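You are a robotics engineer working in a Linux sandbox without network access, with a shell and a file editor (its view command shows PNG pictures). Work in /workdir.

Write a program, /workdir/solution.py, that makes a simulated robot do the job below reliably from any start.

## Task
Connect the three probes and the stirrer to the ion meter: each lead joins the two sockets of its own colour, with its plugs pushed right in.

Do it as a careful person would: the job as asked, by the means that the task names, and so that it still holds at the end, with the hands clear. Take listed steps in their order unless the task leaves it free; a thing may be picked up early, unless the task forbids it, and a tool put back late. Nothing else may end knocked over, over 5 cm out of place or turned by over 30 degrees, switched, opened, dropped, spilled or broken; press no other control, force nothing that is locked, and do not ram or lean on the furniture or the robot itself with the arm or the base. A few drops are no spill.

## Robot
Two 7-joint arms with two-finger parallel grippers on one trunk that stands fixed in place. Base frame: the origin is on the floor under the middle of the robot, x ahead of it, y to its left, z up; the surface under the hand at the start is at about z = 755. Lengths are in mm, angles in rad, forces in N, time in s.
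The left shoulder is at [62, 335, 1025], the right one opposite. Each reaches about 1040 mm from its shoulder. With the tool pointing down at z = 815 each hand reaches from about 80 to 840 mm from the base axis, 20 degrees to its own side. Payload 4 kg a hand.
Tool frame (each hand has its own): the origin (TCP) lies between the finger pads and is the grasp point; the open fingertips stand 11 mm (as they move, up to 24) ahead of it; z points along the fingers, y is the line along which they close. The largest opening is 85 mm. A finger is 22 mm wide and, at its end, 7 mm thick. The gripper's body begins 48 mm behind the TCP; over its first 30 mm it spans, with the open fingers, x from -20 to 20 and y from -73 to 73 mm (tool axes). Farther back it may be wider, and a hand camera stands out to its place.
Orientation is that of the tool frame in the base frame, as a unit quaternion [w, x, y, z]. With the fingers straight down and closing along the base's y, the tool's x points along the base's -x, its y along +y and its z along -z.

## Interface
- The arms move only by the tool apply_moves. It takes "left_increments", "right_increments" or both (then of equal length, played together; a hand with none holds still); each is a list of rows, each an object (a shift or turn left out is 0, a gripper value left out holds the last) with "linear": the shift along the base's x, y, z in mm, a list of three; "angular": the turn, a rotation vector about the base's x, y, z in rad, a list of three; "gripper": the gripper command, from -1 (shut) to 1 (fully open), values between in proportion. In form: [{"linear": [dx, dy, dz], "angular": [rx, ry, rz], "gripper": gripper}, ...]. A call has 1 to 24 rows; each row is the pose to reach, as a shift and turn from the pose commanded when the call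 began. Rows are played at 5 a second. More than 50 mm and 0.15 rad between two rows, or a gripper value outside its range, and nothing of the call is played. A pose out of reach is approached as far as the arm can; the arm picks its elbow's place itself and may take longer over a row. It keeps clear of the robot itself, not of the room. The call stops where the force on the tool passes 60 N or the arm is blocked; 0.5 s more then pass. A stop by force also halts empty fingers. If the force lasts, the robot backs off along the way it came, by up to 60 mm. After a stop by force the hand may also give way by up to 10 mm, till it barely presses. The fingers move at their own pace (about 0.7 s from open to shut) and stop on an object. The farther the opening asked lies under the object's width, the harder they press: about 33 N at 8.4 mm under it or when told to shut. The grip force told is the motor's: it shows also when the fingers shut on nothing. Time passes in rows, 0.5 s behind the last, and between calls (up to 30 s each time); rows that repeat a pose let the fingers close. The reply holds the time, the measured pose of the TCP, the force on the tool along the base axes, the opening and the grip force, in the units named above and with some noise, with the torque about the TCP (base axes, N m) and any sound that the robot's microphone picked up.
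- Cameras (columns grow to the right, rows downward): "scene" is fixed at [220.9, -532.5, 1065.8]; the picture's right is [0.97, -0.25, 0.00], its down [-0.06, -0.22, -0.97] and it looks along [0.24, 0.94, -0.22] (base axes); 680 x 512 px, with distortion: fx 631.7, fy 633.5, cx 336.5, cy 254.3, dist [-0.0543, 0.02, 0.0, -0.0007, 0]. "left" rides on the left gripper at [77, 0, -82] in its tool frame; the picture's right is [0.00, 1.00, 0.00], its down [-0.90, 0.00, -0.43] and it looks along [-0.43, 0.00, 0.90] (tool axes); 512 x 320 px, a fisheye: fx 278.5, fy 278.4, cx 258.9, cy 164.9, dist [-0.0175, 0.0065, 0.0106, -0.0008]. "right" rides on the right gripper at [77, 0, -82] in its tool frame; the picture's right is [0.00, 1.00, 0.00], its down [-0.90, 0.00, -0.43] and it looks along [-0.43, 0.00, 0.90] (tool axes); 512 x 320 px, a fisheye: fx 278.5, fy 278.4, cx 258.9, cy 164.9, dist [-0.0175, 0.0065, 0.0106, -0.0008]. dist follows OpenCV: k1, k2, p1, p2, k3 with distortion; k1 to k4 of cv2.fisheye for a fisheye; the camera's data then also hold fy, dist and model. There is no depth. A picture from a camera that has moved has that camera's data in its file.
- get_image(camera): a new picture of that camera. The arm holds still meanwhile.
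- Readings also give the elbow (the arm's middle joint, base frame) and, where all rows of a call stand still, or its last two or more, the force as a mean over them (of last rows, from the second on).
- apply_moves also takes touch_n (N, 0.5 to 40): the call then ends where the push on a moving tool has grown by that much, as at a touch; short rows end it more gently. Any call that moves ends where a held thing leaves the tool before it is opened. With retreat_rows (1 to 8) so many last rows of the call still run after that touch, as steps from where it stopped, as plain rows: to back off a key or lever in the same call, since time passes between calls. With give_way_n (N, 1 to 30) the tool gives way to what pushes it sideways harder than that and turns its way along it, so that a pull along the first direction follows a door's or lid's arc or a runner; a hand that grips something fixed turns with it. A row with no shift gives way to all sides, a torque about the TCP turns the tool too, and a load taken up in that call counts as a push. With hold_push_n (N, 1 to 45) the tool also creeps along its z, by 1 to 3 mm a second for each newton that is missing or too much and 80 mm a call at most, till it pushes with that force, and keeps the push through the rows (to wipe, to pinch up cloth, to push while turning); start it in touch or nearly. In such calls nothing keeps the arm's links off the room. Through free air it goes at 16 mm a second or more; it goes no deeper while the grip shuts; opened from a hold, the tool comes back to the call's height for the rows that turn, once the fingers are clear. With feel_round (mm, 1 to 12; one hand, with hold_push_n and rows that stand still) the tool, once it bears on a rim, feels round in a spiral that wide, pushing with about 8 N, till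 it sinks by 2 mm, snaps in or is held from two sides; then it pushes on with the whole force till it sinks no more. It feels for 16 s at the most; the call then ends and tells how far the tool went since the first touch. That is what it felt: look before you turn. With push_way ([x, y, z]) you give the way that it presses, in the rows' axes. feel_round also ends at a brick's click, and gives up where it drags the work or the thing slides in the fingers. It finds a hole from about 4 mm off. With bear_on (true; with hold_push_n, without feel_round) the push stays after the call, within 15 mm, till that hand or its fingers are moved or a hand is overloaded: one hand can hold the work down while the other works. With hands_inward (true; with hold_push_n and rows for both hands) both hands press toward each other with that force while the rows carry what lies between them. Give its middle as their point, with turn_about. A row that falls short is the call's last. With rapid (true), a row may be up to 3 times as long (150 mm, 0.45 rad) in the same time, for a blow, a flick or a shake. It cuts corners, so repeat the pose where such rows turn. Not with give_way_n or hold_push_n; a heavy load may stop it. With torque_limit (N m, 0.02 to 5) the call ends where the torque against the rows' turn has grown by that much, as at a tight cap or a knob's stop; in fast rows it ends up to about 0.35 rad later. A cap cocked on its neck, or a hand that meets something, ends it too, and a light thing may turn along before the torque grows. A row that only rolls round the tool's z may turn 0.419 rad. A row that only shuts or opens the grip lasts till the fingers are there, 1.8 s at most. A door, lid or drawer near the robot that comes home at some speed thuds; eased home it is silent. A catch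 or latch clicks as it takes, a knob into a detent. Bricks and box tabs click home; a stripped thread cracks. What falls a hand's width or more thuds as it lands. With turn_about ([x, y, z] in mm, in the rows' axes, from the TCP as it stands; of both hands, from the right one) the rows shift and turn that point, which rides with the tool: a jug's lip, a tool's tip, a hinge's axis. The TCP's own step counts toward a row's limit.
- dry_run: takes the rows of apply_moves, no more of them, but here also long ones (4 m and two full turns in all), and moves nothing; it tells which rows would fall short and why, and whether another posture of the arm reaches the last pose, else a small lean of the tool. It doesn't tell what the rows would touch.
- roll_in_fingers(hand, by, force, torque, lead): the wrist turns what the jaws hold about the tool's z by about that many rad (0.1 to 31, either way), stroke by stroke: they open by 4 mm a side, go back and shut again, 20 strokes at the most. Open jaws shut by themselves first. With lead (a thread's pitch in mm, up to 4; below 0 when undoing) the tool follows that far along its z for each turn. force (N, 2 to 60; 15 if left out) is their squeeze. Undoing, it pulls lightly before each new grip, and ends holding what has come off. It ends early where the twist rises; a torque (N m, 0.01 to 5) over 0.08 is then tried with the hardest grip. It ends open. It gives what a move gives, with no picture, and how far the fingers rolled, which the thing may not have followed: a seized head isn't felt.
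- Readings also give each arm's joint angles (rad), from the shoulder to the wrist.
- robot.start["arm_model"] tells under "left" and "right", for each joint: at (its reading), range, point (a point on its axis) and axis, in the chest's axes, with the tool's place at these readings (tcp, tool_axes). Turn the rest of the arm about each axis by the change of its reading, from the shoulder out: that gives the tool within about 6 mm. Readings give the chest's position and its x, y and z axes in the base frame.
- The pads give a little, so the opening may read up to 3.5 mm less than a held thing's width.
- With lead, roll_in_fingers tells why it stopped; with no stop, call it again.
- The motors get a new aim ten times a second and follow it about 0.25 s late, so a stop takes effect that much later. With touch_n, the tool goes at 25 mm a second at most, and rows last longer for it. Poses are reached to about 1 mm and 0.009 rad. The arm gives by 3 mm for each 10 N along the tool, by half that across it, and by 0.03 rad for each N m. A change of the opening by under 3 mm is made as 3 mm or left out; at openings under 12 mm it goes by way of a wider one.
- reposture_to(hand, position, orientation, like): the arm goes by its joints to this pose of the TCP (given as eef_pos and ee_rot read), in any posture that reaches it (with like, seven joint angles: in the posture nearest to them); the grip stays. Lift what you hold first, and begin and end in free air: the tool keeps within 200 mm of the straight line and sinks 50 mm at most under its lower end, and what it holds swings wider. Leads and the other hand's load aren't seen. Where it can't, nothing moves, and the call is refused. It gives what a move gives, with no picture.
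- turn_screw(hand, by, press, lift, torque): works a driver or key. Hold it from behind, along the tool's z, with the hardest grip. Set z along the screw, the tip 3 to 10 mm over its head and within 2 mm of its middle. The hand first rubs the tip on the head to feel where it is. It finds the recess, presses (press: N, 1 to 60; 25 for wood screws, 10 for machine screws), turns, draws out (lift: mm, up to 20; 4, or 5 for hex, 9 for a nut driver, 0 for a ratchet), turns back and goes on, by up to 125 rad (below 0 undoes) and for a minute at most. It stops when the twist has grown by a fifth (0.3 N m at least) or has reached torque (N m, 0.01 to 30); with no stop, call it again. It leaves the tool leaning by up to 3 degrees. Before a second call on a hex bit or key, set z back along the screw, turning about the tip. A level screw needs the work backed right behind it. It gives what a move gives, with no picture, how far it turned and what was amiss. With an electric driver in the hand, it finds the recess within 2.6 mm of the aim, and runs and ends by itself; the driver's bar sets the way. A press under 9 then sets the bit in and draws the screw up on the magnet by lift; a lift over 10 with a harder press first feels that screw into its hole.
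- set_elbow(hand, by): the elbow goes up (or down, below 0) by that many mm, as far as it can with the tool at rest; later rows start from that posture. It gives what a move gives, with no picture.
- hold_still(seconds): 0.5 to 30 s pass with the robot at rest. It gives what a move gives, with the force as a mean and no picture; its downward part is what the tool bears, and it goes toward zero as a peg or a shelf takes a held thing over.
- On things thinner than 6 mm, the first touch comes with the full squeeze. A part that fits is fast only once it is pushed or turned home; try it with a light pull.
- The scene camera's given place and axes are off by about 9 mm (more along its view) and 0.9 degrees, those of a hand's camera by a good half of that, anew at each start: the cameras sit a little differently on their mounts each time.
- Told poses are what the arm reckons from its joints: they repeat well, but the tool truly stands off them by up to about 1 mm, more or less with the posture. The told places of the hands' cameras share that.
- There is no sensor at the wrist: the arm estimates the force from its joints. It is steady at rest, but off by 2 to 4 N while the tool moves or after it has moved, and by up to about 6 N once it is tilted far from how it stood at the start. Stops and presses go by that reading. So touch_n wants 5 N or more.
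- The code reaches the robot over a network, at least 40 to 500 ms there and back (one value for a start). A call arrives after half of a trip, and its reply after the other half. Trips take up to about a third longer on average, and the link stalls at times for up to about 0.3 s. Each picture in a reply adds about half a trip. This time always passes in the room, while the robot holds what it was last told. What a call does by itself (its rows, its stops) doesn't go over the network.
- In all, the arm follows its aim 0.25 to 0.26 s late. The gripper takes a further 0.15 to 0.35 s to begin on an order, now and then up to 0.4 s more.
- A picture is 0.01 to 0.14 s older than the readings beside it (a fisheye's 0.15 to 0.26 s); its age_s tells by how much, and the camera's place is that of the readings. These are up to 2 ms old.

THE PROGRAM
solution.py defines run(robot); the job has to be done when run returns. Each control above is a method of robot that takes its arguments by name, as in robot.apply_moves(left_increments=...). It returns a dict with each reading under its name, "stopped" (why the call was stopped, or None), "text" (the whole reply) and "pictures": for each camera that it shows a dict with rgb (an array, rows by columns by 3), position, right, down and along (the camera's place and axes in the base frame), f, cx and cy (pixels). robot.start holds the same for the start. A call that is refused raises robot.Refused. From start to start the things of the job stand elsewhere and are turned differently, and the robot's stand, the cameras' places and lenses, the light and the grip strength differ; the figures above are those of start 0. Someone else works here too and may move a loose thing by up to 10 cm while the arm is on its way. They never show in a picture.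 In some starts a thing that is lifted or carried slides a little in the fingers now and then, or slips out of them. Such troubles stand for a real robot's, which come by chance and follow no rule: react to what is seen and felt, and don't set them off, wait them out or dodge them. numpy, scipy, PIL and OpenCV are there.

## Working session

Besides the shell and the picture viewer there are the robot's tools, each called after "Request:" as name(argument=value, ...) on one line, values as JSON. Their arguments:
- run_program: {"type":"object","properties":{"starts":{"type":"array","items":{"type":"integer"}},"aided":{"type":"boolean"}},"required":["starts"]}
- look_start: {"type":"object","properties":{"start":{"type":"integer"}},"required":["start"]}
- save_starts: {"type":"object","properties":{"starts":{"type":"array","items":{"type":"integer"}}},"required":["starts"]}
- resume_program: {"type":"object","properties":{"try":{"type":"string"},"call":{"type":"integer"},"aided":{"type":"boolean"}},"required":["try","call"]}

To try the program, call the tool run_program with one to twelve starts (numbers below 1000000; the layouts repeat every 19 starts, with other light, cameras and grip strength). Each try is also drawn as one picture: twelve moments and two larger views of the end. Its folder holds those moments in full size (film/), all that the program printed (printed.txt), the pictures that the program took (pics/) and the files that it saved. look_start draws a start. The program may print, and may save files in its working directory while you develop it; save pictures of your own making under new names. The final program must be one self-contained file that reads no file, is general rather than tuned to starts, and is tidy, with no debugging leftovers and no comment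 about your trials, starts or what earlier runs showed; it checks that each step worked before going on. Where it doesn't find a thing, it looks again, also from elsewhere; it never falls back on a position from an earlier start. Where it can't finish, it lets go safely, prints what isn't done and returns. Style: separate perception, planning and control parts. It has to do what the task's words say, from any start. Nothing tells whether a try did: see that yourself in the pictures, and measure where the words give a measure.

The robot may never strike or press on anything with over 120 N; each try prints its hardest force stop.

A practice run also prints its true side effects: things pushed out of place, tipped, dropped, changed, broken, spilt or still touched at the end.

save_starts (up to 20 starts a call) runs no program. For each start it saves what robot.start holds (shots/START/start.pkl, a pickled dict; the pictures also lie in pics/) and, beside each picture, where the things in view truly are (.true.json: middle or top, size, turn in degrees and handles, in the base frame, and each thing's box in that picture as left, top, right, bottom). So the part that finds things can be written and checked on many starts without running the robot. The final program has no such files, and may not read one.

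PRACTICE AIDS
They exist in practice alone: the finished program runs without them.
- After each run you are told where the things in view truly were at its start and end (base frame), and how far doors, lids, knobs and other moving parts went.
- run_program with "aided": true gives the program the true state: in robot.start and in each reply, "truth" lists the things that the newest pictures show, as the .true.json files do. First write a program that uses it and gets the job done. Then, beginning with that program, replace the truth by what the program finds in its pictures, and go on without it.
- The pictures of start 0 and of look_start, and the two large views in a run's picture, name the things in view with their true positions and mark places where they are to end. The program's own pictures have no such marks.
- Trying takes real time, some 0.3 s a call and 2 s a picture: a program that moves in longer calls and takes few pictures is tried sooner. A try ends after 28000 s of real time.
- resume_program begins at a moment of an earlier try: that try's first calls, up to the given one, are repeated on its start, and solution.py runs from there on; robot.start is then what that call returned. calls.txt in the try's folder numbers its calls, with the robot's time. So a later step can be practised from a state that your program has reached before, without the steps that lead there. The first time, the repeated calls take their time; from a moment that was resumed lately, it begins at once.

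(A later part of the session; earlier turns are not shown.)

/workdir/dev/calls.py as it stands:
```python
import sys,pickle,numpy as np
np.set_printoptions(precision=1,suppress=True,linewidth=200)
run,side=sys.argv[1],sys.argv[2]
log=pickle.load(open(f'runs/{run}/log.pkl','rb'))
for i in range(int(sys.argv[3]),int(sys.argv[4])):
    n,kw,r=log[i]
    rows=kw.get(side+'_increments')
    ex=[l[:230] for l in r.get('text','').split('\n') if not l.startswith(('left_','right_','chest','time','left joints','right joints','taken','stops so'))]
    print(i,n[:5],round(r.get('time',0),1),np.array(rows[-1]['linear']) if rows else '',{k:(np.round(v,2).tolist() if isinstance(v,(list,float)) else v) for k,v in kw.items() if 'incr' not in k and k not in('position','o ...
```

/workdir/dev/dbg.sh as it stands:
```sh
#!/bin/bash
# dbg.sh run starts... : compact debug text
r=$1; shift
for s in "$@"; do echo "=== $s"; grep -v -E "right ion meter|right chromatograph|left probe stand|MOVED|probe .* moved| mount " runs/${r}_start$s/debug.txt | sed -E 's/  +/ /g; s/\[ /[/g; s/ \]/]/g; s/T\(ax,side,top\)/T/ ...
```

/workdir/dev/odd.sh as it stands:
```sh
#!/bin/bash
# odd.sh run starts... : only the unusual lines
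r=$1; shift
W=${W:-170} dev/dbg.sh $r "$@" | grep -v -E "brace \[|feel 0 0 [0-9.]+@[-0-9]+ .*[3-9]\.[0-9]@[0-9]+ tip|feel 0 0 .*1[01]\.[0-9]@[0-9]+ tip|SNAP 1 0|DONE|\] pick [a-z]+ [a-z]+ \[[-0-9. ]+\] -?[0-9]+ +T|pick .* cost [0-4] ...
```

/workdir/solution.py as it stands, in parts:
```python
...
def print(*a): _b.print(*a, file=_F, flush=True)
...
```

Request:
run_program(starts=[2202,2206,2209,2596,3011,2904,2499,2217], aided=true)

```text
start 2202: the program ran to its end; ended at 1241 s after 608 calls; force stops 0; side effects: none; picture: runs/024_start2202/film.png
truly, at the start (base frame, mm): yellow lead middle [286.0, 127.0, 758.0]; yellow lead plug middle [302.0, -114.0, 761.0], turned 3.0 degrees; yellow lead plug middle [275.0, 369.0, 761.0], turned 3.0 degrees; blue lead middle [318.0, 226.0, 758.0]; blue lead plug middle [333.0, -16.0, 761.0], turned 3.0 degrees; blue lead plug middle [307.0, 467.0, 761.0], turned 3.0 degrees; red lead middle [391.0, 179.0, 758.0]; red lead plug middle [387.0, -63.0, 761.0], turned -1.0 degrees; red lead plug middle [399.0, 421.0, 761.0], turned -1.0 degrees; green lead middle [453.0, 260.0, 758.0]; green lead plug middle [448.0, 18.0, 761.0], turned -1.0 degrees; green lead plug middle [462.0, 501.0, 761.0], turned -1.0 degrees; liquid chromatograph power switch middle [475.0, -110.0, 809.0], turned to 24.0 degrees (shut 0.0, open 24.0); liquid chromatograph pump key middle [476.0, -170.0, 838.0], slid to -0.0 (shut 0.0, open 3.0); ion meter middle [584.0, 114.0, 794.0], turned -97.0 degrees; autosampler drawer middle [553.0, -202.0, 959.0], slid to 0.0 (shut 0.0, open 150.0)
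truly, at the end (base frame, mm): yellow lead middle [465.0, 213.0, 862.0]; yellow lead plug middle [484.0, 103.0, 789.0], turned 37.0 degrees; yellow lead plug middle [563.0, 302.0, 933.0], turned 148.0 degrees; blue lead middle [479.0, 298.0, 859.0]; blue lead plug middle [496.0, 195.0, 789.0], turned 77.0 degrees; blue lead plug middle [566.0, 382.0, 933.0], turned 155.0 degrees; red lead middle [377.0, 163.0, 772.0]; red lead plug middle [478.0, 58.0, 789.0], turned 30.0 degrees; red lead plug middle [495.0, 304.0, 789.0], turned -93.0 degrees; green lead middle [471.0, 266.0, 848.0]; green lead plug middle [490.0, 149.0, 789.0], turned 23.0 degrees; green lead plug middle [564.0, 342.0, 933.0], turned 155.0 degrees; liquid chromatograph stop key middle [476.0, -365.0, 1103.0], slid to -0.0 (shut 0.0, open 3.0); liquid chromatograph inject key middle [476.0, -365.0, 1139.0], slid to -0.0 (shut 0.0, open 3.0); autosampler drawer middle [553.0, -202.0, 959.0], slid to 0.0 (shut 0.0, open 150.0); liquid chromatograph prime key middle [476.0, -220.0, 838.0], slid to -0.0 (shut 0.0, open 3.0)
truly, parts that move: liquid chromatograph power switch turns from 0 (shut) to 24 (open) degrees: 24 at the start, 24 to 24 on the way, 24 at the end; liquid chromatograph pump key slides from 0 (shut) to 3 (open) mm: -0 at the start, -0 to -0 on the way, -0 at the end; autosampler drawer slides from 0 (shut) to 150 (open) mm: 0 at the start, 0 to 0 on the way, 0 at the end; liquid chromatograph prime key slides from 0 (shut) to 3 (open) mm: -0 at the start, -0 to -0 on the way, -0 at the end; liquid chromatograph stop key slides from 0 (shut) to 3 (open) mm: -0 at the start, -0 to -0 on the way, -0 at the end; liquid chromatograph inject key slides from 0 (shut) to 3 (open) mm: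 -0 at the start, -0 to -0 on the way, -0 at the end; column cabinet drawer slides from 0 (shut) to 360 (open) mm: 0 at the start, 0 to 0 on the way, 0 at the end; liquid chromatograph purge dial turns from 0 (shut) to 90 (open) degrees: 0 at the start, 0 to 0 on the way, 0 at the end

start 2206: the program ran to its end; ended at 1029 s after 534 calls; force stops 0; side effects: none; picture: runs/024_start2206/film.png
truly, at the start (base frame, mm): yellow lead middle [370.0, 201.0, 759.0]; yellow lead plug middle [383.0, -40.0, 761.0], turned 133.0 degrees; yellow lead plug middle [355.0, 443.0, 761.0], turned 169.0 degrees; blue lead middle [342.0, 110.0, 758.0]; blue lead plug middle [355.0, -132.0, 761.0], turned 4.0 degrees; blue lead plug middle [332.0, 351.0, 761.0], turned 2.0 degrees; red lead middle [426.0, 216.0, 758.0]; red lead plug middle [449.0, -25.0, 761.0], turned 5.0 degrees; red lead plug middle [408.0, 457.0, 761.0], turned 5.0 degrees; green lead middle [468.0, 154.0, 758.0]; green lead plug middle [463.0, -88.0, 761.0], turned -1.0 degrees; green lead plug middle [476.0, 395.0, 761.0], turned -1.0 degrees; liquid chromatograph power switch middle [525.0, -160.0, 809.0], turned to 24.0 degrees (shut 0.0, open 24.0); liquid chromatograph pump key middle [526.0, -220.0, 838.0], slid to -0.0 (shut 0.0, open 3.0); autosampler drawer middle [603.0, -252.0, 959.0], slid to 0.0 (shut 0.0, open 150.0); liquid chromatograph prime key middle [526.0, -270.0, 838.0], slid to -0.0 (shut 0.0, open 3.0)
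truly, at the end (base frame, mm): yellow lead middle [552.0, 188.0, 851.0]; yellow lead plug middle [554.0, 29.0, 789.0], turned 129.0 degrees; yellow lead plug middle [623.0, 271.0, 934.0], turned -10.0 degrees; blue lead middle [525.0, 227.0, 877.0]; blue lead plug middle [541.0, 119.0, 789.0], turned 4.0 degrees; blue lead plug middle [603.0, 349.0, 934.0], turned 163.0 degrees; red lead middle [463.0, 82.0, 777.0]; red lead plug middle [561.0, -17.0, 789.0], turned 21.0 degrees; red lead plug middle [558.0, 255.0, 789.0], turned -76.0 degrees; green lead middle [531.0, 194.0, 856.0]; green lead plug middle [548.0, 74.0, 789.0], turned 69.0 degrees; green lead plug middle [613.0, 310.0, 934.0], turned -153.0 degrees; autosampler drawer middle [603.0, -252.0, 959.0], slid to 0.0 (shut 0.0, open 150.0); liquid chromatograph pump key middle [526.0, -220.0, 838.0], slid to -0.0 (shut 0.0, open 3.0); liquid chromatograph prime key middle [526.0, -270.0, 838.0], slid to -0.0 (shut 0.0, open 3.0); liquid chromatograph power switch middle [525.0, -160.0, 809.0], turned to 24.0 degrees (shut 0.0, open 24.0)
truly, parts that move: liquid chromatograph power switch turns from 0 (shut) to 24 (open) degrees: 24 at the start, 24 to 24 on the way, 24 at the end; liquid chromatograph pump key slides from 0 (shut) to 3 (open) mm: -0 at the start, -0 to -0 on the way, -0 at the end; autosampler drawer slides from 0 (shut) to 150 (open) mm: 0 at the start, 0 to 0 on the way, 0 at the end; liquid chromatograph prime key slides from 0 (shut) to 3 (open) mm: -0 at the start, -0 to -0 on the way, -0 at the end; liquid chromatograph stop key slides from 0 (shut) to 3 (open) mm: -0 at the start, -0 to -0 on the way, -0 at the end; column cabinet drawer slides from 0 (shut) to 360 (open) mm: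 0 at the start, 0 to 0 on the way, 0 at the end

start 2209: the program ran to its end; ended at 964 s after 534 calls; force stops 0; side effects: none; picture: runs/024_start2209/film.png
truly, at the start (base frame, mm): yellow lead middle [443.0, 174.0, 758.0]; yellow lead plug middle [460.0, -64.0, 761.0], turned 2.0 degrees; yellow lead plug middle [414.0, 409.0, 761.0], turned 0.0 degrees; blue lead middle [429.0, 251.0, 758.0]; blue lead plug middle [428.0, 10.0, 761.0], turned 0.0 degrees; blue lead plug middle [430.0, 492.0, 761.0], turned 2.0 degrees; red lead middle [501.0, 217.0, 758.0]; red lead plug middle [515.0, -24.0, 761.0], turned 3.0 degrees; red lead plug middle [490.0, 459.0, 761.0], turned 3.0 degrees; green lead middle [538.0, 261.0, 758.0]; green lead plug middle [559.0, 20.0, 761.0], turned 5.0 degrees; green lead plug middle [521.0, 502.0, 761.0], turned 5.0 degrees; liquid chromatograph power switch middle [575.0, -110.0, 809.0], turned to 24.0 degrees (shut 0.0, open 24.0); liquid chromatograph pump key middle [576.0, -170.0, 838.0], slid to -0.0 (shut 0.0, open 3.0); autosampler drawer middle [653.0, -202.0, 959.0], slid to 0.0 (shut 0.0, open 150.0); liquid chromatograph prime key middle [576.0, -220.0, 838.0], slid to -0.0 (shut 0.0, open 3.0)
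truly, at the end (base frame, mm): yellow lead middle [616.0, 212.0, 855.0]; yellow lead plug middle [647.0, 103.0, 789.0], turned -49.0 degrees; yellow lead plug middle [680.0, 313.0, 933.0], turned 161.0 degrees; blue lead middle [604.0, 296.0, 855.0]; blue lead plug middle [648.0, 195.0, 789.0], turned 82.0 degrees; blue lead plug middle [671.0, 393.0, 933.0], turned 162.0 degrees; red lead middle [519.0, 178.0, 770.0]; red lead plug middle [646.0, 57.0, 789.0], turned 87.0 degrees; red lead plug middle [613.0, 306.0, 789.0], turned -81.0 degrees; green lead middle [613.0, 279.0, 828.0]; green lead plug middle [648.0, 149.0, 789.0], turned 56.0 degrees; green lead plug middle [676.0, 353.0, 933.0], turned 162.0 degrees; autosampler drawer middle [653.0, -202.0, 959.0], slid to 0.0 (shut 0.0, open 150.0); liquid chromatograph prime key middle [576.0, -220.0, 838.0], slid to -0.0 (shut 0.0, open 3.0); liquid chromatograph pump key middle [576.0, -170.0, 838.0], slid to -0.0 (shut 0.0, open 3.0); liquid chromatograph power switch middle [575.0, -110.0, 809.0], turned to 24.0 degrees (shut 0.0, open 24.0)
truly, parts that move: liquid chromatograph power switch turns from 0 (shut) to 24 (open) degrees: 24 at the start, 24 to 24 on the way, 24 at the end; liquid chromatograph pump key slides from 0 (shut) to 3 (open) mm: -0 at the start, -0 to -0 on the way, -0 at the end; autosampler drawer slides from 0 (shut) to 150 (open) mm: 0 at the start, 0 to 0 on the way, 0 at the end; liquid chromatograph prime key slides from 0 (shut) to 3 (open) mm: -0 at the start, -0 to -0 on the way, -0 at the end; liquid chromatograph stop key slides from 0 (shut) to 3 (open) mm: -0 at the start, -0 to -0 on the way, -0 at the end; liquid chromatograph inject key slides from 0 (shut) to 3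 (open) mm: -0 at the start, -0 to -0 on the way, -0 at the end

start 2596: the program ran to its end; ended at 920 s after 536 calls; force stops 0; side effects: none; picture: runs/024_start2596/film.png
truly, at the start (base frame, mm): yellow lead middle [359.0, 167.0, 758.0]; yellow lead plug middle [369.0, -75.0, 761.0], turned 2.0 degrees; yellow lead plug middle [354.0, 409.0, 761.0], turned 2.0 degrees; blue lead middle [472.0, 80.0, 758.0]; blue lead plug middle [464.0, -162.0, 761.0], turned -2.0 degrees; blue lead plug middle [484.0, 321.0, 761.0], turned -2.0 degrees; red lead middle [430.0, 98.0, 758.0]; red lead plug middle [430.0, -143.0, 761.0], turned 0.0 degrees; red lead plug middle [433.0, 340.0, 761.0], turned 0.0 degrees; green lead middle [505.0, 215.0, 758.0]; green lead plug middle [502.0, -27.0, 761.0], turned -1.0 degrees; green lead plug middle [513.0, 456.0, 761.0], turned -1.0 degrees; liquid chromatograph power switch middle [525.0, -160.0, 809.0], turned to 24.0 degrees (shut 0.0, open 24.0); liquid chromatograph pump key middle [526.0, -220.0, 838.0], slid to -0.0 (shut 0.0, open 3.0); autosampler drawer middle [603.0, -252.0, 959.0], slid to 0.0 (shut 0.0, open 150.0); probe stand middle [624.0, 315.0, 837.0], turned -90.0 degrees
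truly, at the end (base frame, mm): yellow lead middle [535.0, 151.0, 853.0]; yellow lead plug middle [565.0, 32.0, 789.0], turned -33.0 degrees; yellow lead plug middle [598.0, 275.0, 933.0], turned 155.0 degrees; blue lead middle [542.0, 249.0, 869.0]; blue lead plug middle [544.0, 121.0, 789.0], turned -114.0 degrees; blue lead plug middle [599.0, 355.0, 933.0], turned -70.0 degrees; red lead middle [470.0, 99.0, 776.0]; red lead plug middle [576.0, -13.0, 789.0], turned -25.0 degrees; red lead plug middle [531.0, 275.0, 789.0], turned -91.0 degrees; green lead middle [520.0, 192.0, 857.0]; green lead plug middle [555.0, 76.0, 789.0], turned -18.0 degrees; green lead plug middle [598.0, 315.0, 933.0], turned 155.0 degrees; liquid chromatograph stop key middle [526.0, -415.0, 1103.0], slid to -0.0 (shut 0.0, open 3.0); liquid chromatograph inject key middle [526.0, -415.0, 1139.0], slid to -0.0 (shut 0.0, open 3.0); autosampler drawer middle [603.0, -252.0, 959.0], slid to 0.0 (shut 0.0, open 150.0); liquid chromatograph pump key middle [526.0, -220.0, 838.0], slid to -0.0 (shut 0.0, open 3.0)
truly, parts that move: liquid chromatograph power switch turns from 0 (shut) to 24 (open) degrees: 24 at the start, 24 to 24 on the way, 24 at the end; liquid chromatograph pump key slides from 0 (shut) to 3 (open) mm: -0 at the start, -0 to -0 on the way, -0 at the end; autosampler drawer slides from 0 (shut) to 150 (open) mm: 0 at the start, 0 to 0 on the way, 0 at the end; liquid chromatograph stop key slides from 0 (shut) to 3 (open) mm: -0 at the start, -0 to -0 on the way, -0 at the end; liquid chromatograph inject key slides from 0 (shut) to 3 (open) mm: -0 at the start, -0 to -0 on the way, -0 at the end; liquid chromatograph prime key slides from 0 (shut) to 3 (open) mm: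 -0 at the start, -0 to -0 on the way, -0 at the end

start 3011: the program ran to its end; ended at 884 s after 504 calls; force stops 0; side effects: none; picture: runs/024_start3011/film.png
truly, at the start (base frame, mm): yellow lead middle [362.0, 217.0, 758.0]; yellow lead plug middle [332.0, -23.0, 761.0], turned -12.0 degrees; yellow lead plug middle [376.0, 458.0, 761.0], turned -2.0 degrees; blue lead middle [382.0, 107.0, 757.0]; blue lead plug middle [347.0, -132.0, 761.0], turned -10.0 degrees; blue lead plug middle [428.0, 344.0, 761.0], turned -4.0 degrees; red lead middle [433.0, 99.0, 758.0]; red lead plug middle [483.0, -135.0, 761.0], turned 14.0 degrees; red lead plug middle [377.0, 333.0, 761.0], turned 29.0 degrees; green lead middle [462.0, 213.0, 758.0]; green lead plug middle [473.0, -29.0, 761.0], turned 2.0 degrees; green lead plug middle [456.0, 454.0, 761.0], turned 2.0 degrees; liquid chromatograph power switch middle [525.0, -160.0, 809.0], turned to 24.0 degrees (shut 0.0, open 24.0); liquid chromatograph pump key middle [526.0, -220.0, 838.0], slid to -0.0 (shut 0.0, open 3.0); autosampler drawer middle [603.0, -252.0, 959.0], slid to 0.0 (shut 0.0, open 150.0); liquid chromatograph prime key middle [526.0, -270.0, 838.0], slid to -0.0 (shut 0.0, open 3.0)
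truly, at the end (base frame, mm): yellow lead middle [558.0, 196.0, 854.0]; yellow lead plug middle [565.0, 75.0, 789.0], turned -11.0 degrees; yellow lead plug middle [624.0, 287.0, 933.0], turned 166.0 degrees; blue lead middle [541.0, 272.0, 856.0]; blue lead plug middle [586.0, 164.0, 789.0], turned 72.0 degrees; blue lead plug middle [607.0, 366.0, 933.0], turned 168.0 degrees; red lead middle [443.0, 142.0, 771.0]; red lead plug middle [554.0, 30.0, 789.0], turned 49.0 degrees; red lead plug middle [558.0, 274.0, 789.0], turned -80.0 degrees; green lead middle [553.0, 252.0, 839.0]; green lead plug middle [575.0, 120.0, 789.0], turned 67.0 degrees; green lead plug middle [615.0, 327.0, 933.0], turned 167.0 degrees; autosampler drawer middle [603.0, -252.0, 959.0], slid to 0.0 (shut 0.0, open 150.0); liquid chromatograph prime key middle [526.0, -270.0, 838.0], slid to -0.0 (shut 0.0, open 3.0); liquid chromatograph power switch middle [525.0, -160.0, 809.0], turned to 24.0 degrees (shut 0.0, open 24.0); water eluent bottle middle [730.0, -220.0, 1301.0], turned -90.0 degrees
truly, parts that move: liquid chromatograph power switch turns from 0 (shut) to 24 (open) degrees: 24 at the start, 24 to 24 on the way, 24 at the end; liquid chromatograph pump key slides from 0 (shut) to 3 (open) mm: -0 at the start, -0 to -0 on the way, -0 at the end; autosampler drawer slides from 0 (shut) to 150 (open) mm: 0 at the start, 0 to 0 on the way, 0 at the end; liquid chromatograph prime key slides from 0 (shut) to 3 (open) mm: -0 at the start, -0 to -0 on the way, -0 at the end; liquid chromatograph stop key slides from 0 (shut) to 3 (open) mm: -0 at the start, -0 to -0 on the way, -0 at the end; liquid chromatograph inject key slides from 0 (shut) to 3 (open) mm: -0 at the start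, -0 to -0 on the way, -0 at the end

start 2904: the program ran to its end; ended at 951 s after 512 calls; force stops 0; side effects: none; picture: runs/024_start2904/film.png
truly, at the start (base frame, mm): yellow lead middle [372.0, 91.0, 758.0]; yellow lead plug middle [400.0, -149.0, 761.0], turned 6.0 degrees; yellow lead plug middle [347.0, 331.0, 761.0], turned 7.0 degrees; blue lead middle [380.0, 130.0, 759.0]; blue lead plug middle [344.0, -106.0, 761.0], turned -2.0 degrees; blue lead plug middle [403.0, 368.0, 761.0], turned -1.0 degrees; red lead middle [415.0, 198.0, 758.0]; red lead plug middle [372.0, -40.0, 761.0], turned 73.0 degrees; red lead plug middle [449.0, 438.0, 761.0], turned -10.0 degrees; green lead middle [459.0, 130.0, 758.0]; green lead plug middle [444.0, -112.0, 761.0], turned -4.0 degrees; green lead plug middle [478.0, 371.0, 761.0], turned -4.0 degrees; liquid chromatograph power switch middle [525.0, -160.0, 809.0], turned to 24.0 degrees (shut 0.0, open 24.0); liquid chromatograph pump key middle [526.0, -220.0, 838.0], slid to -0.0 (shut 0.0, open 3.0); autosampler drawer middle [603.0, -252.0, 959.0], slid to 0.0 (shut 0.0, open 150.0); liquid chromatograph prime key middle [526.0, -270.0, 838.0], slid to -0.0 (shut 0.0, open 3.0)
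truly, at the end (base frame, mm): yellow lead middle [508.0, 140.0, 859.0]; yellow lead plug middle [530.0, 38.0, 789.0], turned -3.0 degrees; yellow lead plug middle [598.0, 249.0, 933.0], turned 154.0 degrees; blue lead middle [515.0, 228.0, 872.0]; blue lead plug middle [532.0, 130.0, 789.0], turned 70.0 degrees; blue lead plug middle [605.0, 328.0, 933.0], turned 155.0 degrees; red lead middle [447.0, 140.0, 797.0]; red lead plug middle [529.0, -8.0, 789.0], turned 86.0 degrees; red lead plug middle [531.0, 255.0, 789.0], turned -96.0 degrees; green lead middle [500.0, 195.0, 866.0]; green lead plug middle [531.0, 85.0, 789.0], turned 53.0 degrees; green lead plug middle [602.0, 288.0, 933.0], turned -159.0 degrees; liquid chromatograph stop key middle [526.0, -415.0, 1103.0], slid to -0.0 (shut 0.0, open 3.0); liquid chromatograph inject key middle [526.0, -415.0, 1139.0], slid to -0.0 (shut 0.0, open 3.0); autosampler drawer middle [603.0, -252.0, 959.0], slid to 0.0 (shut 0.0, open 150.0); liquid chromatograph pump key middle [526.0, -220.0, 838.0], slid to -0.0 (shut 0.0, open 3.0)
truly, parts that move: liquid chromatograph power switch turns from 0 (shut) to 24 (open) degrees: 24 at the start, 24 to 24 on the way, 24 at the end; liquid chromatograph pump key slides from 0 (shut) to 3 (open) mm: -0 at the start, -0 to -0 on the way, -0 at the end; autosampler drawer slides from 0 (shut) to 150 (open) mm: 0 at the start, 0 to 0 on the way, 0 at the end; liquid chromatograph prime key slides from 0 (shut) to 3 (open) mm: -0 at the start, -0 to -0 on the way, -0 at the end; liquid chromatograph stop key slides from 0 (shut) to 3 (open) mm: -0 at the start, -0 to -0 on the way, -0 at the end; column cabinet drawer slides from 0 (shut) to 360 (open) mm: 0 at the start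, 0 to 0 on the way, 0 at the end; liquid chromatograph inject key slides from 0 (shut) to 3 (open) mm: -0 at the start, -0 to -0 on the way, -0 at the end

start 2499: the program ran to its end; ended at 886 s after 518 calls; force stops 0; side effects: none; picture: runs/024_start2499/film.png
truly, at the start (base frame, mm): yellow lead middle [448.0, 205.0, 758.0]; yellow lead plug middle [430.0, -36.0, 761.0], turned -4.0 degrees; yellow lead plug middle [470.0, 445.0, 761.0], turned -5.0 degrees; blue lead middle [520.0, 160.0, 759.0]; blue lead plug middle [505.0, -80.0, 761.0], turned -9.0 degrees; blue lead plug middle [524.0, 400.0, 761.0], turned -4.0 degrees; red lead middle [514.0, 85.0, 758.0]; red lead plug middle [451.0, -144.0, 761.0], turned -16.0 degrees; red lead plug middle [550.0, 321.0, 761.0], turned -5.0 degrees; green lead middle [562.0, 91.0, 758.0]; green lead plug middle [519.0, -147.0, 761.0], turned -11.0 degrees; green lead plug middle [609.0, 328.0, 761.0], turned -11.0 degrees; liquid chromatograph pump key middle [626.0, -220.0, 838.0], slid to -0.0 (shut 0.0, open 3.0); liquid chromatograph power switch middle [625.0, -160.0, 809.0], turned to 24.0 degrees (shut 0.0, open 24.0); autosampler drawer middle [703.0, -252.0, 959.0], slid to 0.0 (shut 0.0, open 150.0); liquid chromatograph prime key middle [626.0, -270.0, 838.0], slid to -0.0 (shut 0.0, open 3.0)
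truly, at the end (base frame, mm): yellow lead middle [663.0, 214.0, 854.0]; yellow lead plug middle [678.0, 67.0, 789.0], turned -25.0 degrees; yellow lead plug middle [758.0, 278.0, 933.0], turned -172.0 degrees; blue lead middle [641.0, 299.0, 850.0]; blue lead plug middle [686.0, 159.0, 789.0], turned 83.0 degrees; blue lead plug middle [715.0, 346.0, 933.0], turned -128.0 degrees; red lead middle [571.0, 125.0, 771.0]; red lead plug middle [674.0, 21.0, 789.0], turned 85.0 degrees; red lead plug middle [701.0, 242.0, 789.0], turned 122.0 degrees; green lead middle [662.0, 254.0, 842.0]; green lead plug middle [682.0, 113.0, 789.0], turned 82.0 degrees; green lead plug middle [736.0, 312.0, 933.0], turned -173.0 degrees; liquid chromatograph stop key middle [626.0, -415.0, 1103.0], slid to -0.0 (shut 0.0, open 3.0); liquid chromatograph pump key middle [626.0, -220.0, 838.0], slid to -0.0 (shut 0.0, open 3.0); liquid chromatograph prime key middle [626.0, -270.0, 838.0], slid to -0.0 (shut 0.0, open 3.0); autosampler drawer middle [703.0, -252.0, 959.0], slid to 0.0 (shut 0.0, open 150.0)
truly, parts that move: liquid chromatograph pump key slides from 0 (shut) to 3 (open) mm: -0 at the start, -0 to -0 on the way, -0 at the end; liquid chromatograph power switch turns from 0 (shut) to 24 (open) degrees: 24 at the start, 24 to 24 on the way, 24 at the end; autosampler drawer slides from 0 (shut) to 150 (open) mm: 0 at the start, 0 to 0 on the way, 0 at the end; liquid chromatograph prime key slides from 0 (shut) to 3 (open) mm: -0 at the start, -0 to -0 on the way, -0 at the end; liquid chromatograph stop key slides from 0 (shut) to 3 (open) mm: -0 at the start, -0 to -0 on the way, -0 at the end; liquid chromatograph inject key slides from 0 (shut) to 3 (open) mm: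 -0 at the start, -0 to -0 on the way, -0 at the end; column cabinet drawer slides from 0 (shut) to 360 (open) mm: 0 at the start, 0 to 0 on the way, 0 at the end

start 2217: the program ran to its end; ended at 992 s after 615 calls; force stops 0; side effects: none; picture: runs/024_start2217/film.png
truly, at the start (base frame, mm): yellow lead middle [356.0, 85.0, 758.0]; yellow lead plug middle [371.0, -156.0, 761.0], turned 3.0 degrees; yellow lead plug middle [345.0, 327.0, 761.0], turned 3.0 degrees; blue lead middle [397.0, 158.0, 758.0]; blue lead plug middle [406.0, -84.0, 761.0], turned 2.0 degrees; blue lead plug middle [391.0, 399.0, 761.0], turned 2.0 degrees; red lead middle [469.0, 130.0, 758.0]; red lead plug middle [474.0, -112.0, 761.0], turned 1.0 degrees; red lead plug middle [468.0, 372.0, 761.0], turned 1.0 degrees; green lead middle [501.0, 203.0, 758.0]; green lead plug middle [495.0, -39.0, 761.0], turned -2.0 degrees; green lead plug middle [511.0, 444.0, 761.0], turned -2.0 degrees; autosampler drawer middle [603.0, -252.0, 959.0], slid to 0.0 (shut 0.0, open 150.0); liquid chromatograph pump key middle [526.0, -220.0, 838.0], slid to -0.0 (shut 0.0, open 3.0); liquid chromatograph power switch middle [525.0, -160.0, 809.0], turned to 24.0 degrees (shut 0.0, open 24.0); liquid chromatograph prime key middle [526.0, -270.0, 838.0], slid to -0.0 (shut 0.0, open 3.0)
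truly, at the end (base frame, mm): yellow lead middle [568.0, 191.0, 862.0]; yellow lead plug middle [565.0, 67.0, 789.0], turned -20.0 degrees; yellow lead plug middle [651.0, 298.0, 933.0], turned 155.0 degrees; blue lead middle [558.0, 273.0, 868.0]; blue lead plug middle [571.0, 159.0, 789.0], turned 22.0 degrees; blue lead plug middle [651.0, 378.0, 933.0], turned 155.0 degrees; red lead middle [480.0, 164.0, 778.0]; red lead plug middle [561.0, 21.0, 789.0], turned -35.0 degrees; red lead plug middle [583.0, 299.0, 789.0], turned -92.0 degrees; green lead middle [559.0, 233.0, 854.0]; green lead plug middle [568.0, 113.0, 789.0], turned 20.0 degrees; green lead plug middle [651.0, 338.0, 933.0], turned 155.0 degrees; autosampler drawer middle [603.0, -252.0, 959.0], slid to 0.0 (shut 0.0, open 150.0); liquid chromatograph pump key middle [526.0, -220.0, 838.0], slid to -0.0 (shut 0.0, open 3.0); liquid chromatograph prime key middle [526.0, -270.0, 838.0], slid to -0.0 (shut 0.0, open 3.0); liquid chromatograph power switch middle [525.0, -160.0, 809.0], turned to 24.0 degrees (shut 0.0, open 24.0)
truly, parts that move: autosampler drawer slides from 0 (shut) to 150 (open) mm: 0 at the start, 0 to 0 on the way, 0 at the end; liquid chromatograph pump key slides from 0 (shut) to 3 (open) mm: -0 at the start, -0 to -0 on the way, -0 at the end; liquid chromatograph power switch turns from 0 (shut) to 24 (open) degrees: 24 at the start, 24 to 24 on the way, 24 at the end; liquid chromatograph prime key slides from 0 (shut) to 3 (open) mm: -0 at the start, -0 to -0 on the way, -0 at the end; liquid chromatograph stop key slides from 0 (shut) to 3 (open) mm: -0 at the start, -0 to -0 on the way, -0 at the end; liquid chromatograph inject key slides from 0 (shut) to 3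 (open) mm: -0 at the start, -0 to -0 on the way, -0 at the end; column cabinet drawer slides from 0 (shut) to 360 (open) mm: 0 at the start, 0 to 0 on the way, 0 at the end
```

```bash
cd /workdir && dev/odd.sh 024 2202 2206 2209 2596 3011 2904 2499 2217 | cut -c1-190; grep -l -E "leant|blocked" runs/024_*/debug.txt
```

```text
=== 2202
[71] edge [(('yellow', 18), np.float64(1.0))]
[82] lay down at [335.3 340.5 781.7] 93
[104] pick right green [448. 16.9] -89 tilt/skew [50. 32.] -2.5 cost 6.2 T [448.0, 18.0, 761.0] -1.0 90
[114] lay down at [416.2 26.5 779.2] -35
[432] held: back 34.4 side -1.5 opening 12.1 T [-1.5 1.5 -0.2] tilt 90
[432] lay down at [331.5 346.1 781.7] 82
[462] lay down at [373.3 310.1 781.7] 61
[578] height -2.1 opening 12.1 grip 30.3
[581] held: back 29.8 side -1.5 opening 12.1 T [-1.1 1. -0.1] tilt 90
=== 2206
[71] edge [(('blue', 26), np.float64(0.0))]
[85] lay down at [388.6 358.3 781.7] 124
[423] feel 0 0 1.4@6 1.4@10 1.4@13 tip [-0.3 -0.6] F [-0.6 0.5] T [-1.4 -0.9 1.1] tilt 5
[430] feel 0 -2.5 4.4@3 5.8@8 7.6@11 tip [-0.1 -3.4] F [0.5 -7.1] T [-0.6 -0.6 1.] tilt 3
=== 2209
[276] aim True moved [-0.4 -1.4 0.]
[388] pick left yellow [416.8 428.6] 79 tilt/skew [0. 0.] 0.0 cost 6.0 HIGH T [416.0, 430.0, 761.0] -12.0 90
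[394] lay down at [461.1 414.5 783.7] 81
=== 2596
[277] aim True moved [-1.3 -0.3 0.]
[428] lay down at [470.3 428.1 781.] 64
[504] held: back 29.8 side -0.9 opening 12.1 T [-1.8 0.6 -0.4] tilt 90
=== 3011
=== 2904
[369] pick left yellow [340.7 341.7] 83 tilt/skew [0. 0.] 0.0 cost 6.0 HIGH T [341.0, 344.0, 761.0] -8.0 90
[375] lay down at [385.9 326.4 783.7] 83
=== 2499
[279] sight moved [-6.4 0.5] 0.3
[439] pick left green [629.2 366.8] 66 tilt/skew [50. -10.] 2.5 cost 6.2 T [630.0, 367.0, 761.0] -25.0 90
[448] held: back 21.8 side -1.3 opening 12.0 T [-0.4 2. -0.4] tilt 90
=== 2217
[310] pick right red [466.6 373.4] 90 tilt/skew [25. 0.] 0.0 cost 7.7 HIGH T [467.0, 372.0, 761.0] 0.0 90
[316] lay down at [452. 368.1 786.1] 89
[330] red right [453. 370.3] 83 cost 9.8 +1.6
[338] pick right red [453. 371.3] 83 tilt/skew [25. 0.] 0.0 cost 7.7 HIGH T [453.0, 371.0, 761.0] -8.0 90
[345] lay down at [422.7 367.4 786.1] 83
[372] lay down at [406.3 295.4 781.7] 80
[460] pick left yellow [340.7 339.9] 58 tilt/skew [0. 0.] 0.0 cost 6.0 HIGH T [342.0, 342.0, 761.0] -33.0 90
[469] lay down at [362.1 309. 783.7] 88
```

```bash
cd /workdir && W=200 dev/dbg.sh 024 2202 | sed -n '/^\[3[5-9]/,$p' | head -50; python3 dev/calls.py 024_start2202 left 418 434
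```

```text
[353] pick right red [399.3 420.9] 83 T [399.0, 420.0, 761.0] -7.0 90
[362] height 0.1 opening 12.1 grip 29.9
[382] brace [104.7 -0. 130.] F [13.5 -2.5 38.6] gap 119
[392] feel 0 0 4.2@4 5.7@9 6.8@13 tip [0.2 0.1] F [-0. -2.2] T [-2.4 0.1 0.1] tilt 91
[394] SNAP 1 0 11.0@13 11.2@23 tip [0.5 0.8] F [-0.5 -4.1] T [-1.8 -0.4 -0.3] tilt 91
[420] pick left yellow [327.2 370.3] 50 tilt/skew [25. 32.] 0.0 cost 3.4 T [328.0, 371.0, 761.0] -40.0 90
[429] height -1.4 opening 12.1 grip 29.4
[432] held: back 34.4 side -1.5 opening 12.1 T [-1.5 1.5 -0.2] tilt 90
[432] lay down at [331.5 346.1 781.7] 82
[450] pick right yellow [336.6 367.4] 61 T [336.0, 367.0, 761.0] -30.0 90
[459] height 0.4 opening 12.1 grip 30.1
[462] lay down at [373.3 310.1 781.7] 61
[484] pick left yellow [375.4 320.9] 41 tilt/skew [25. 10.] 0.0 cost 1.0 T [376.0, 322.0, 761.0] 37.0 88
[492] height -0.5 opening 12.1 grip 29.9
[495] held: back 27.0 side -1.5 opening 12.1 T [-1.3 1.1 0.5] tilt 89
# 498 reposture_to REFUSED it found no way there; nothing moved
[511] feel 0 0 3.5@3 5.2@8 7.9@8 tip [0.1 0.3] F [3.3 -2.5] T [0.1 1.7 0.2] tilt 1
[513] SNAP 1 0 10.2@11 10.3@23 tip [0.1 0.4] F [4.3 -3.9] T [-0.3 1. -0.2] tilt 0
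[517] risky way [501.3 345.8 971.2] [349. 415.7 974.8] risk 9 ends [37, 158]
[530] pick left green [464.4 460.5] 49 T [465.0, 462.0, 761.0] -40.0 90
[536] height 0.1 opening 12.1 grip 30.2
[539] held: back 27.8 side -1.4 opening 12.1 T [-0.7 2.1 0.3] tilt 90
# 542 reposture_to REFUSED it found no way there; nothing moved
[553] feel 0 0 2.7@3 4.2@8 5.1@12 tip [0.2 0.2] F [1.5 -2.8] T [-1.1 0.6 -0.1] tilt 0
[557] SNAP 1 0 5.8@17 6.4@18 10.8@20 11.3@26 tip [0.2 0.9] F [1. -0.7] T [-1.3 1.6 0.2] tilt 1
[572] pick left blue [307.6 469.1] 71 tilt/skew [25. 32.] 0.0 cost 3.4 T [308.0, 470.0, 761.0] -18.0 90
[578] height -2.1 opening 12.1 grip 30.3
[581] held: back 29.8 side -1.5 opening 12.1 T [-1.1 1. -0.1] tilt 90
[596] feel 0 0 3.3@3 4.4@7 6.2@11 tip [0. 0.5] F [1.1 -1.9] T [-1.2 2. -0.4] tilt 1
[598] SNAP 1 0 10.5@10 10.6@21 tip [0. 1.1] F [1.9 -1.2] T [-0.7 1.2 -1.] tilt 0
[603] risky way [498. 413.7 975.3] [265. 470. 1110.] risk 11 ends [33, 275]
[608] DONE {'yellow', 'blue', 'red', 'green'} {'yellow', 'blue', 'red', 'green'} ['heard: snap', 'heard: snap', 'heard: snap', 'heard: snap', 'heard: snap', 'heard: snap', 'heard: snap', 'heard: snap'
418 repos 864.3  {} [323.8, 344.2, 851.3] [-0.4, 1.6, 2.4] 70.1
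419 apply 866.5 [0. 0. 0.] {} [323.8, 343.5, 851.3] [-1.1, 2.3, 2.2] 45.9
420 get_i 0  {} None None None
421 apply 868.9 [  1.9  15.5 -29.9] {} [326.1, 359.1, 821.9] [-1.0, 1.6, 0.3] 45.9
422 apply 871.0 [ -0.4  -0.1 -24.5] {'touch_n': 14} [325.2, 359.6, 796.8] [-1.0, 1.2, 2.0] 45.9
423 apply 872.4 [ 0.5 -0.6  0.6] {'touch_n': 14} [325.4, 358.6, 797.9] [-0.3, 1.9, 1.7] 45.9
424 apply 873.8 [ 0.3  0.4 -0.5] {'touch_n': 14} [326.4, 358.9, 796.9] [-2.0, 1.6, 2.3] 45.9
425 apply 875.1 [-0.7  0.1  0.5] {'touch_n': 14} [325.6, 358.7, 797.8] [-2.5, 2.8, 1.9] 45.9
426 apply 877.3 [  0.1   0.3 -23.4] {'touch_n': 5} [325.9, 359.0, 780.0] [-2.8, 1.1, 5.4] 40.0 stopped in row 6 (left hand): the force on the tool changed by as much as was asked; the commanded pose now lies on the row's line, as far along as the tool got
427 apply 878.5 [0.  0.  0.5] {} [326.0, 358.8, 779.5] [-0.9, 1.1, 1.6] 45.3
428 apply 881.0 [0. 0. 0.] {} [325.1, 358.6, 781.6] [-1.9, 0.0, 8.2] 12.1
429 apply 882.3 [0. 0. 0.] {} [325.2, 358.7, 781.6] [-1.7, 0.3, 8.3] 12.1
430 apply 884.3 [ 0.  0. 55.] {} [325.1, 359.4, 834.8] [-1.1, 0.8, 1.4] 12.1
431 apply 885.4 [0. 0. 0.] {} [325.3, 359.2, 834.9] [-1.0, 0.3, 1.6] 12.1
432 get_i 0  {} None None None
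433 repos 887.6  {} [331.5, 346.0, 826.5] [-1.3, 1.7, 0.3] 12.1
```

```bash
cd /workdir && cat > final.py <<'EOF'
"""Builds the clean solution.py from src/."""
import re,glob,ast,sys
text=''.join(open(f).read() for f in sorted(glob.glob('/workdir/src/[0-4]_*.py')))
lines=[l for l in text.split('\n') if not re.search(r'(?<![A-Za-z_])D\(',l)]
text='\n'.join(lines)
text=re.sub(r'\n\n\n+(    )',r'\n\n\1',text).rstrip()+'\n'
out=sys.argv[1] if len(sys.argv)>1 else '/workdir/solution.py'
open(out,'w').write(text)
tree=ast.parse(text)
for i,l in enumerate(text.split('\n'),1):
    if len(l)>120: print('long',i,len(l),l.strip()[:70])
words=re.findall(r'[A-Za-z_]\w*',text)
from collections import Counter
c=Counter(words); defs=set()
for n in ast.walk(tree):
    if isinstance(n,(ast.FunctionDef,ast.ClassDef)): defs.add(n.name)
    elif isinstance(n,ast.Name) and isinstance(n.ctx,ast.Store): defs.add(n.id)
    elif isinstance(n,ast.Attribute) and isinstance(n.ctx,ast.Store): defs.add(n.attr)
    elif isinstance(n,ast.alias): defs.add(n.asname or n.name)
print('used once:',[d for d in defs if c[d]<2])
for f in ast.walk(tree):
    if isinstance(f,ast.FunctionDef):
        st={n.id for n in ast.walk(f) if isinstance(n,ast.Name) and isinstance(n.ctx,ast.Store)}|{a.arg for a in f.args.args}
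        ld={n.id for n in ast.walk(f) if isinstance(n,ast.Name) and isinstance(n.ctx,ast.Load)}
        if st-ld-{'_','self'}: print('unused in',f.name,st-ld-{'_','self'})
loads={n.attr for n in ast.walk(tree) if isinstance(n,ast.Attribute) and isinstance(n.ctx,ast.Load)}
print('attrs never read:',{n.attr for n in ast.walk(tree) if isinstance(n,ast.Attribute) and isinstance(n.ctx,ast.Store)}-loads)
print(len(text.split('\n')),'lines')
EOF
python3 final.py /tmp/final.py; diff <(cat src/[0-4]_*.py) /tmp/final.py | grep '^<' | cut -c1-110
```

```text
long 498 123 band = np.median(view.sample(view.chroma(colour), face + along[:, None
long 868 122 path = [(pose[0] + pose[1] @ (ahead * share**2, 0, -60 * share), pose[
long 1019 121 plug.face + shift, plug.yaw + swing) for shift in shifts for swing in 
long 1278 121 self.arm.lean(inward * (force + load @ inward) + self.side * 0.7 * asi
long 1356 122 PROBE_VIEWS = [((55, 0, 165), 205, 0, 12, 90, 8), ((55, 0, 165), 220, 
long 1514 122 plans = [(*choose_grasp(arm.kinematics, room, cord_grasps(room, cord, 
used once: ['ring']
unused in find_hole {'ring', 'coloured'}
unused in layer {'hue'}
unused in fetch {'height'}
attrs never read: {'offset', 'skew'}
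1803 lines
<     around = cv2.filter2D(value, -1, ring)
<     darkness = 1 - cv2.filter2D(value, -1, ring_kernel(0, 1.8, step)) / (around + 0.02)
<     ringed = cv2.filter2D(coloured, -1, ring)
<     if risky: D('   risky way', ends[0][0], ends[1][0], 'risk %.0f' % min(r for r, _ in risky), 'ends', [rou
<                 was = instrument.pose  # D(
<                 if instrument.pose is not was: D('MOVED', instrument.name, was[:2], instrument.pose[:2], rou
<         self.trace = getattr(self, 'trace', []) + ['%.1f@%.0f' % (self.depth, (self.idle - self.arm.force) @
< 
<     def note(self, *what):  # D(
<         B = np.array([self.socket.inward, self.side, self.top])  # D(
<         D('   ', *what, *self.trace, 'tip', (B @ (self.tip - self.socket.place))[1:], 'F', (B @ (self.arm.fo
<             self.note('feel', aside, over)  # D(
<                     self.note('SNAP' if self.snapped else 'LOST', lift, swing)  # D(
<                 self.note('SNAP', lift, swing)  # D(
<             self.note('JAM', lift, swing)  # D(
<                 D(arm.side, instrument.name, place[:2], round(np.degrees(place[2])), round(match, 2))
<         D(arm.side, 'mount', mount[:3], np.degrees(mount[3:]), instrument.pose[:2], round(np.degrees(instrum
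<         D('   no probe hole seen', shown)
<                     D('  ', colour, arm.side, plug.place[:2], round(np.degrees(plug.yaw)), 'cost %.1f %+.1f'
<         D('fetch', arm.side, colour, 'end', cord.end[:2], 'len %.0f+%.0f' % (cord.along.max(), cord.hidden),
<         D('   aside %.1f height %.1f' % (aside, height), 'opening', arm.reading('opening'))
<             D('   drawn to', arm.place, 'F', arm.force, 'opening', arm.reading('opening'))
<         D('pick', arm.side, colour, plugs[0].place[:2], round(np.degrees(plugs[0].yaw)), 'tilt/skew', np.deg
<         D('   height %.1f' % height, 'opening', opening, 'grip', arm.reading('gripper_force'))
<         if abs(slid) > 1.5: D('   held: back %.1f side %.1f opening' % ((hold.face - FINGER_CORNER) @ hold.a
<                 D('lay down at', pose[0], round(np.degrees(bearing(pose[1][:, 0]))))
<             if risks: D('edge', [(r[0] and (r[0].plug.colour, round(r[0].plug.place[0] - room.front)), round
<             if np.linalg.norm(instrument.pose[:2] - was[:2]) > 2: D('   sight moved', instrument.pose[:2] - 
<             if helper is self.left or pose is not None: D('   NO BRACE', pose is None)
<             D('   brace', instrument.to_own(helper.place + helper.axes @ FINGER_CORNER), 'F', helper.force -
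<             if (helper.force - idle)[2] < 18: D('   unbrace F', helper.force - idle)
<         if np.linalg.norm(instrument.socket(colour).place - socket.place) > 1.2: D('   aim', seen, 'moved', 
<         insertion.colour = colour  # D(
<         D('inspect', [(i.name, c, round(v, 2)) for (i, c), v in shown.items()])
<                 if setback.__context__: D('  after:', setback.__context__)
<                 if setbacks >= 14: break  # D(
<         D('DONE', self.room.meter.plugged, self.room.stand.plugged, self.link.sounds)
```

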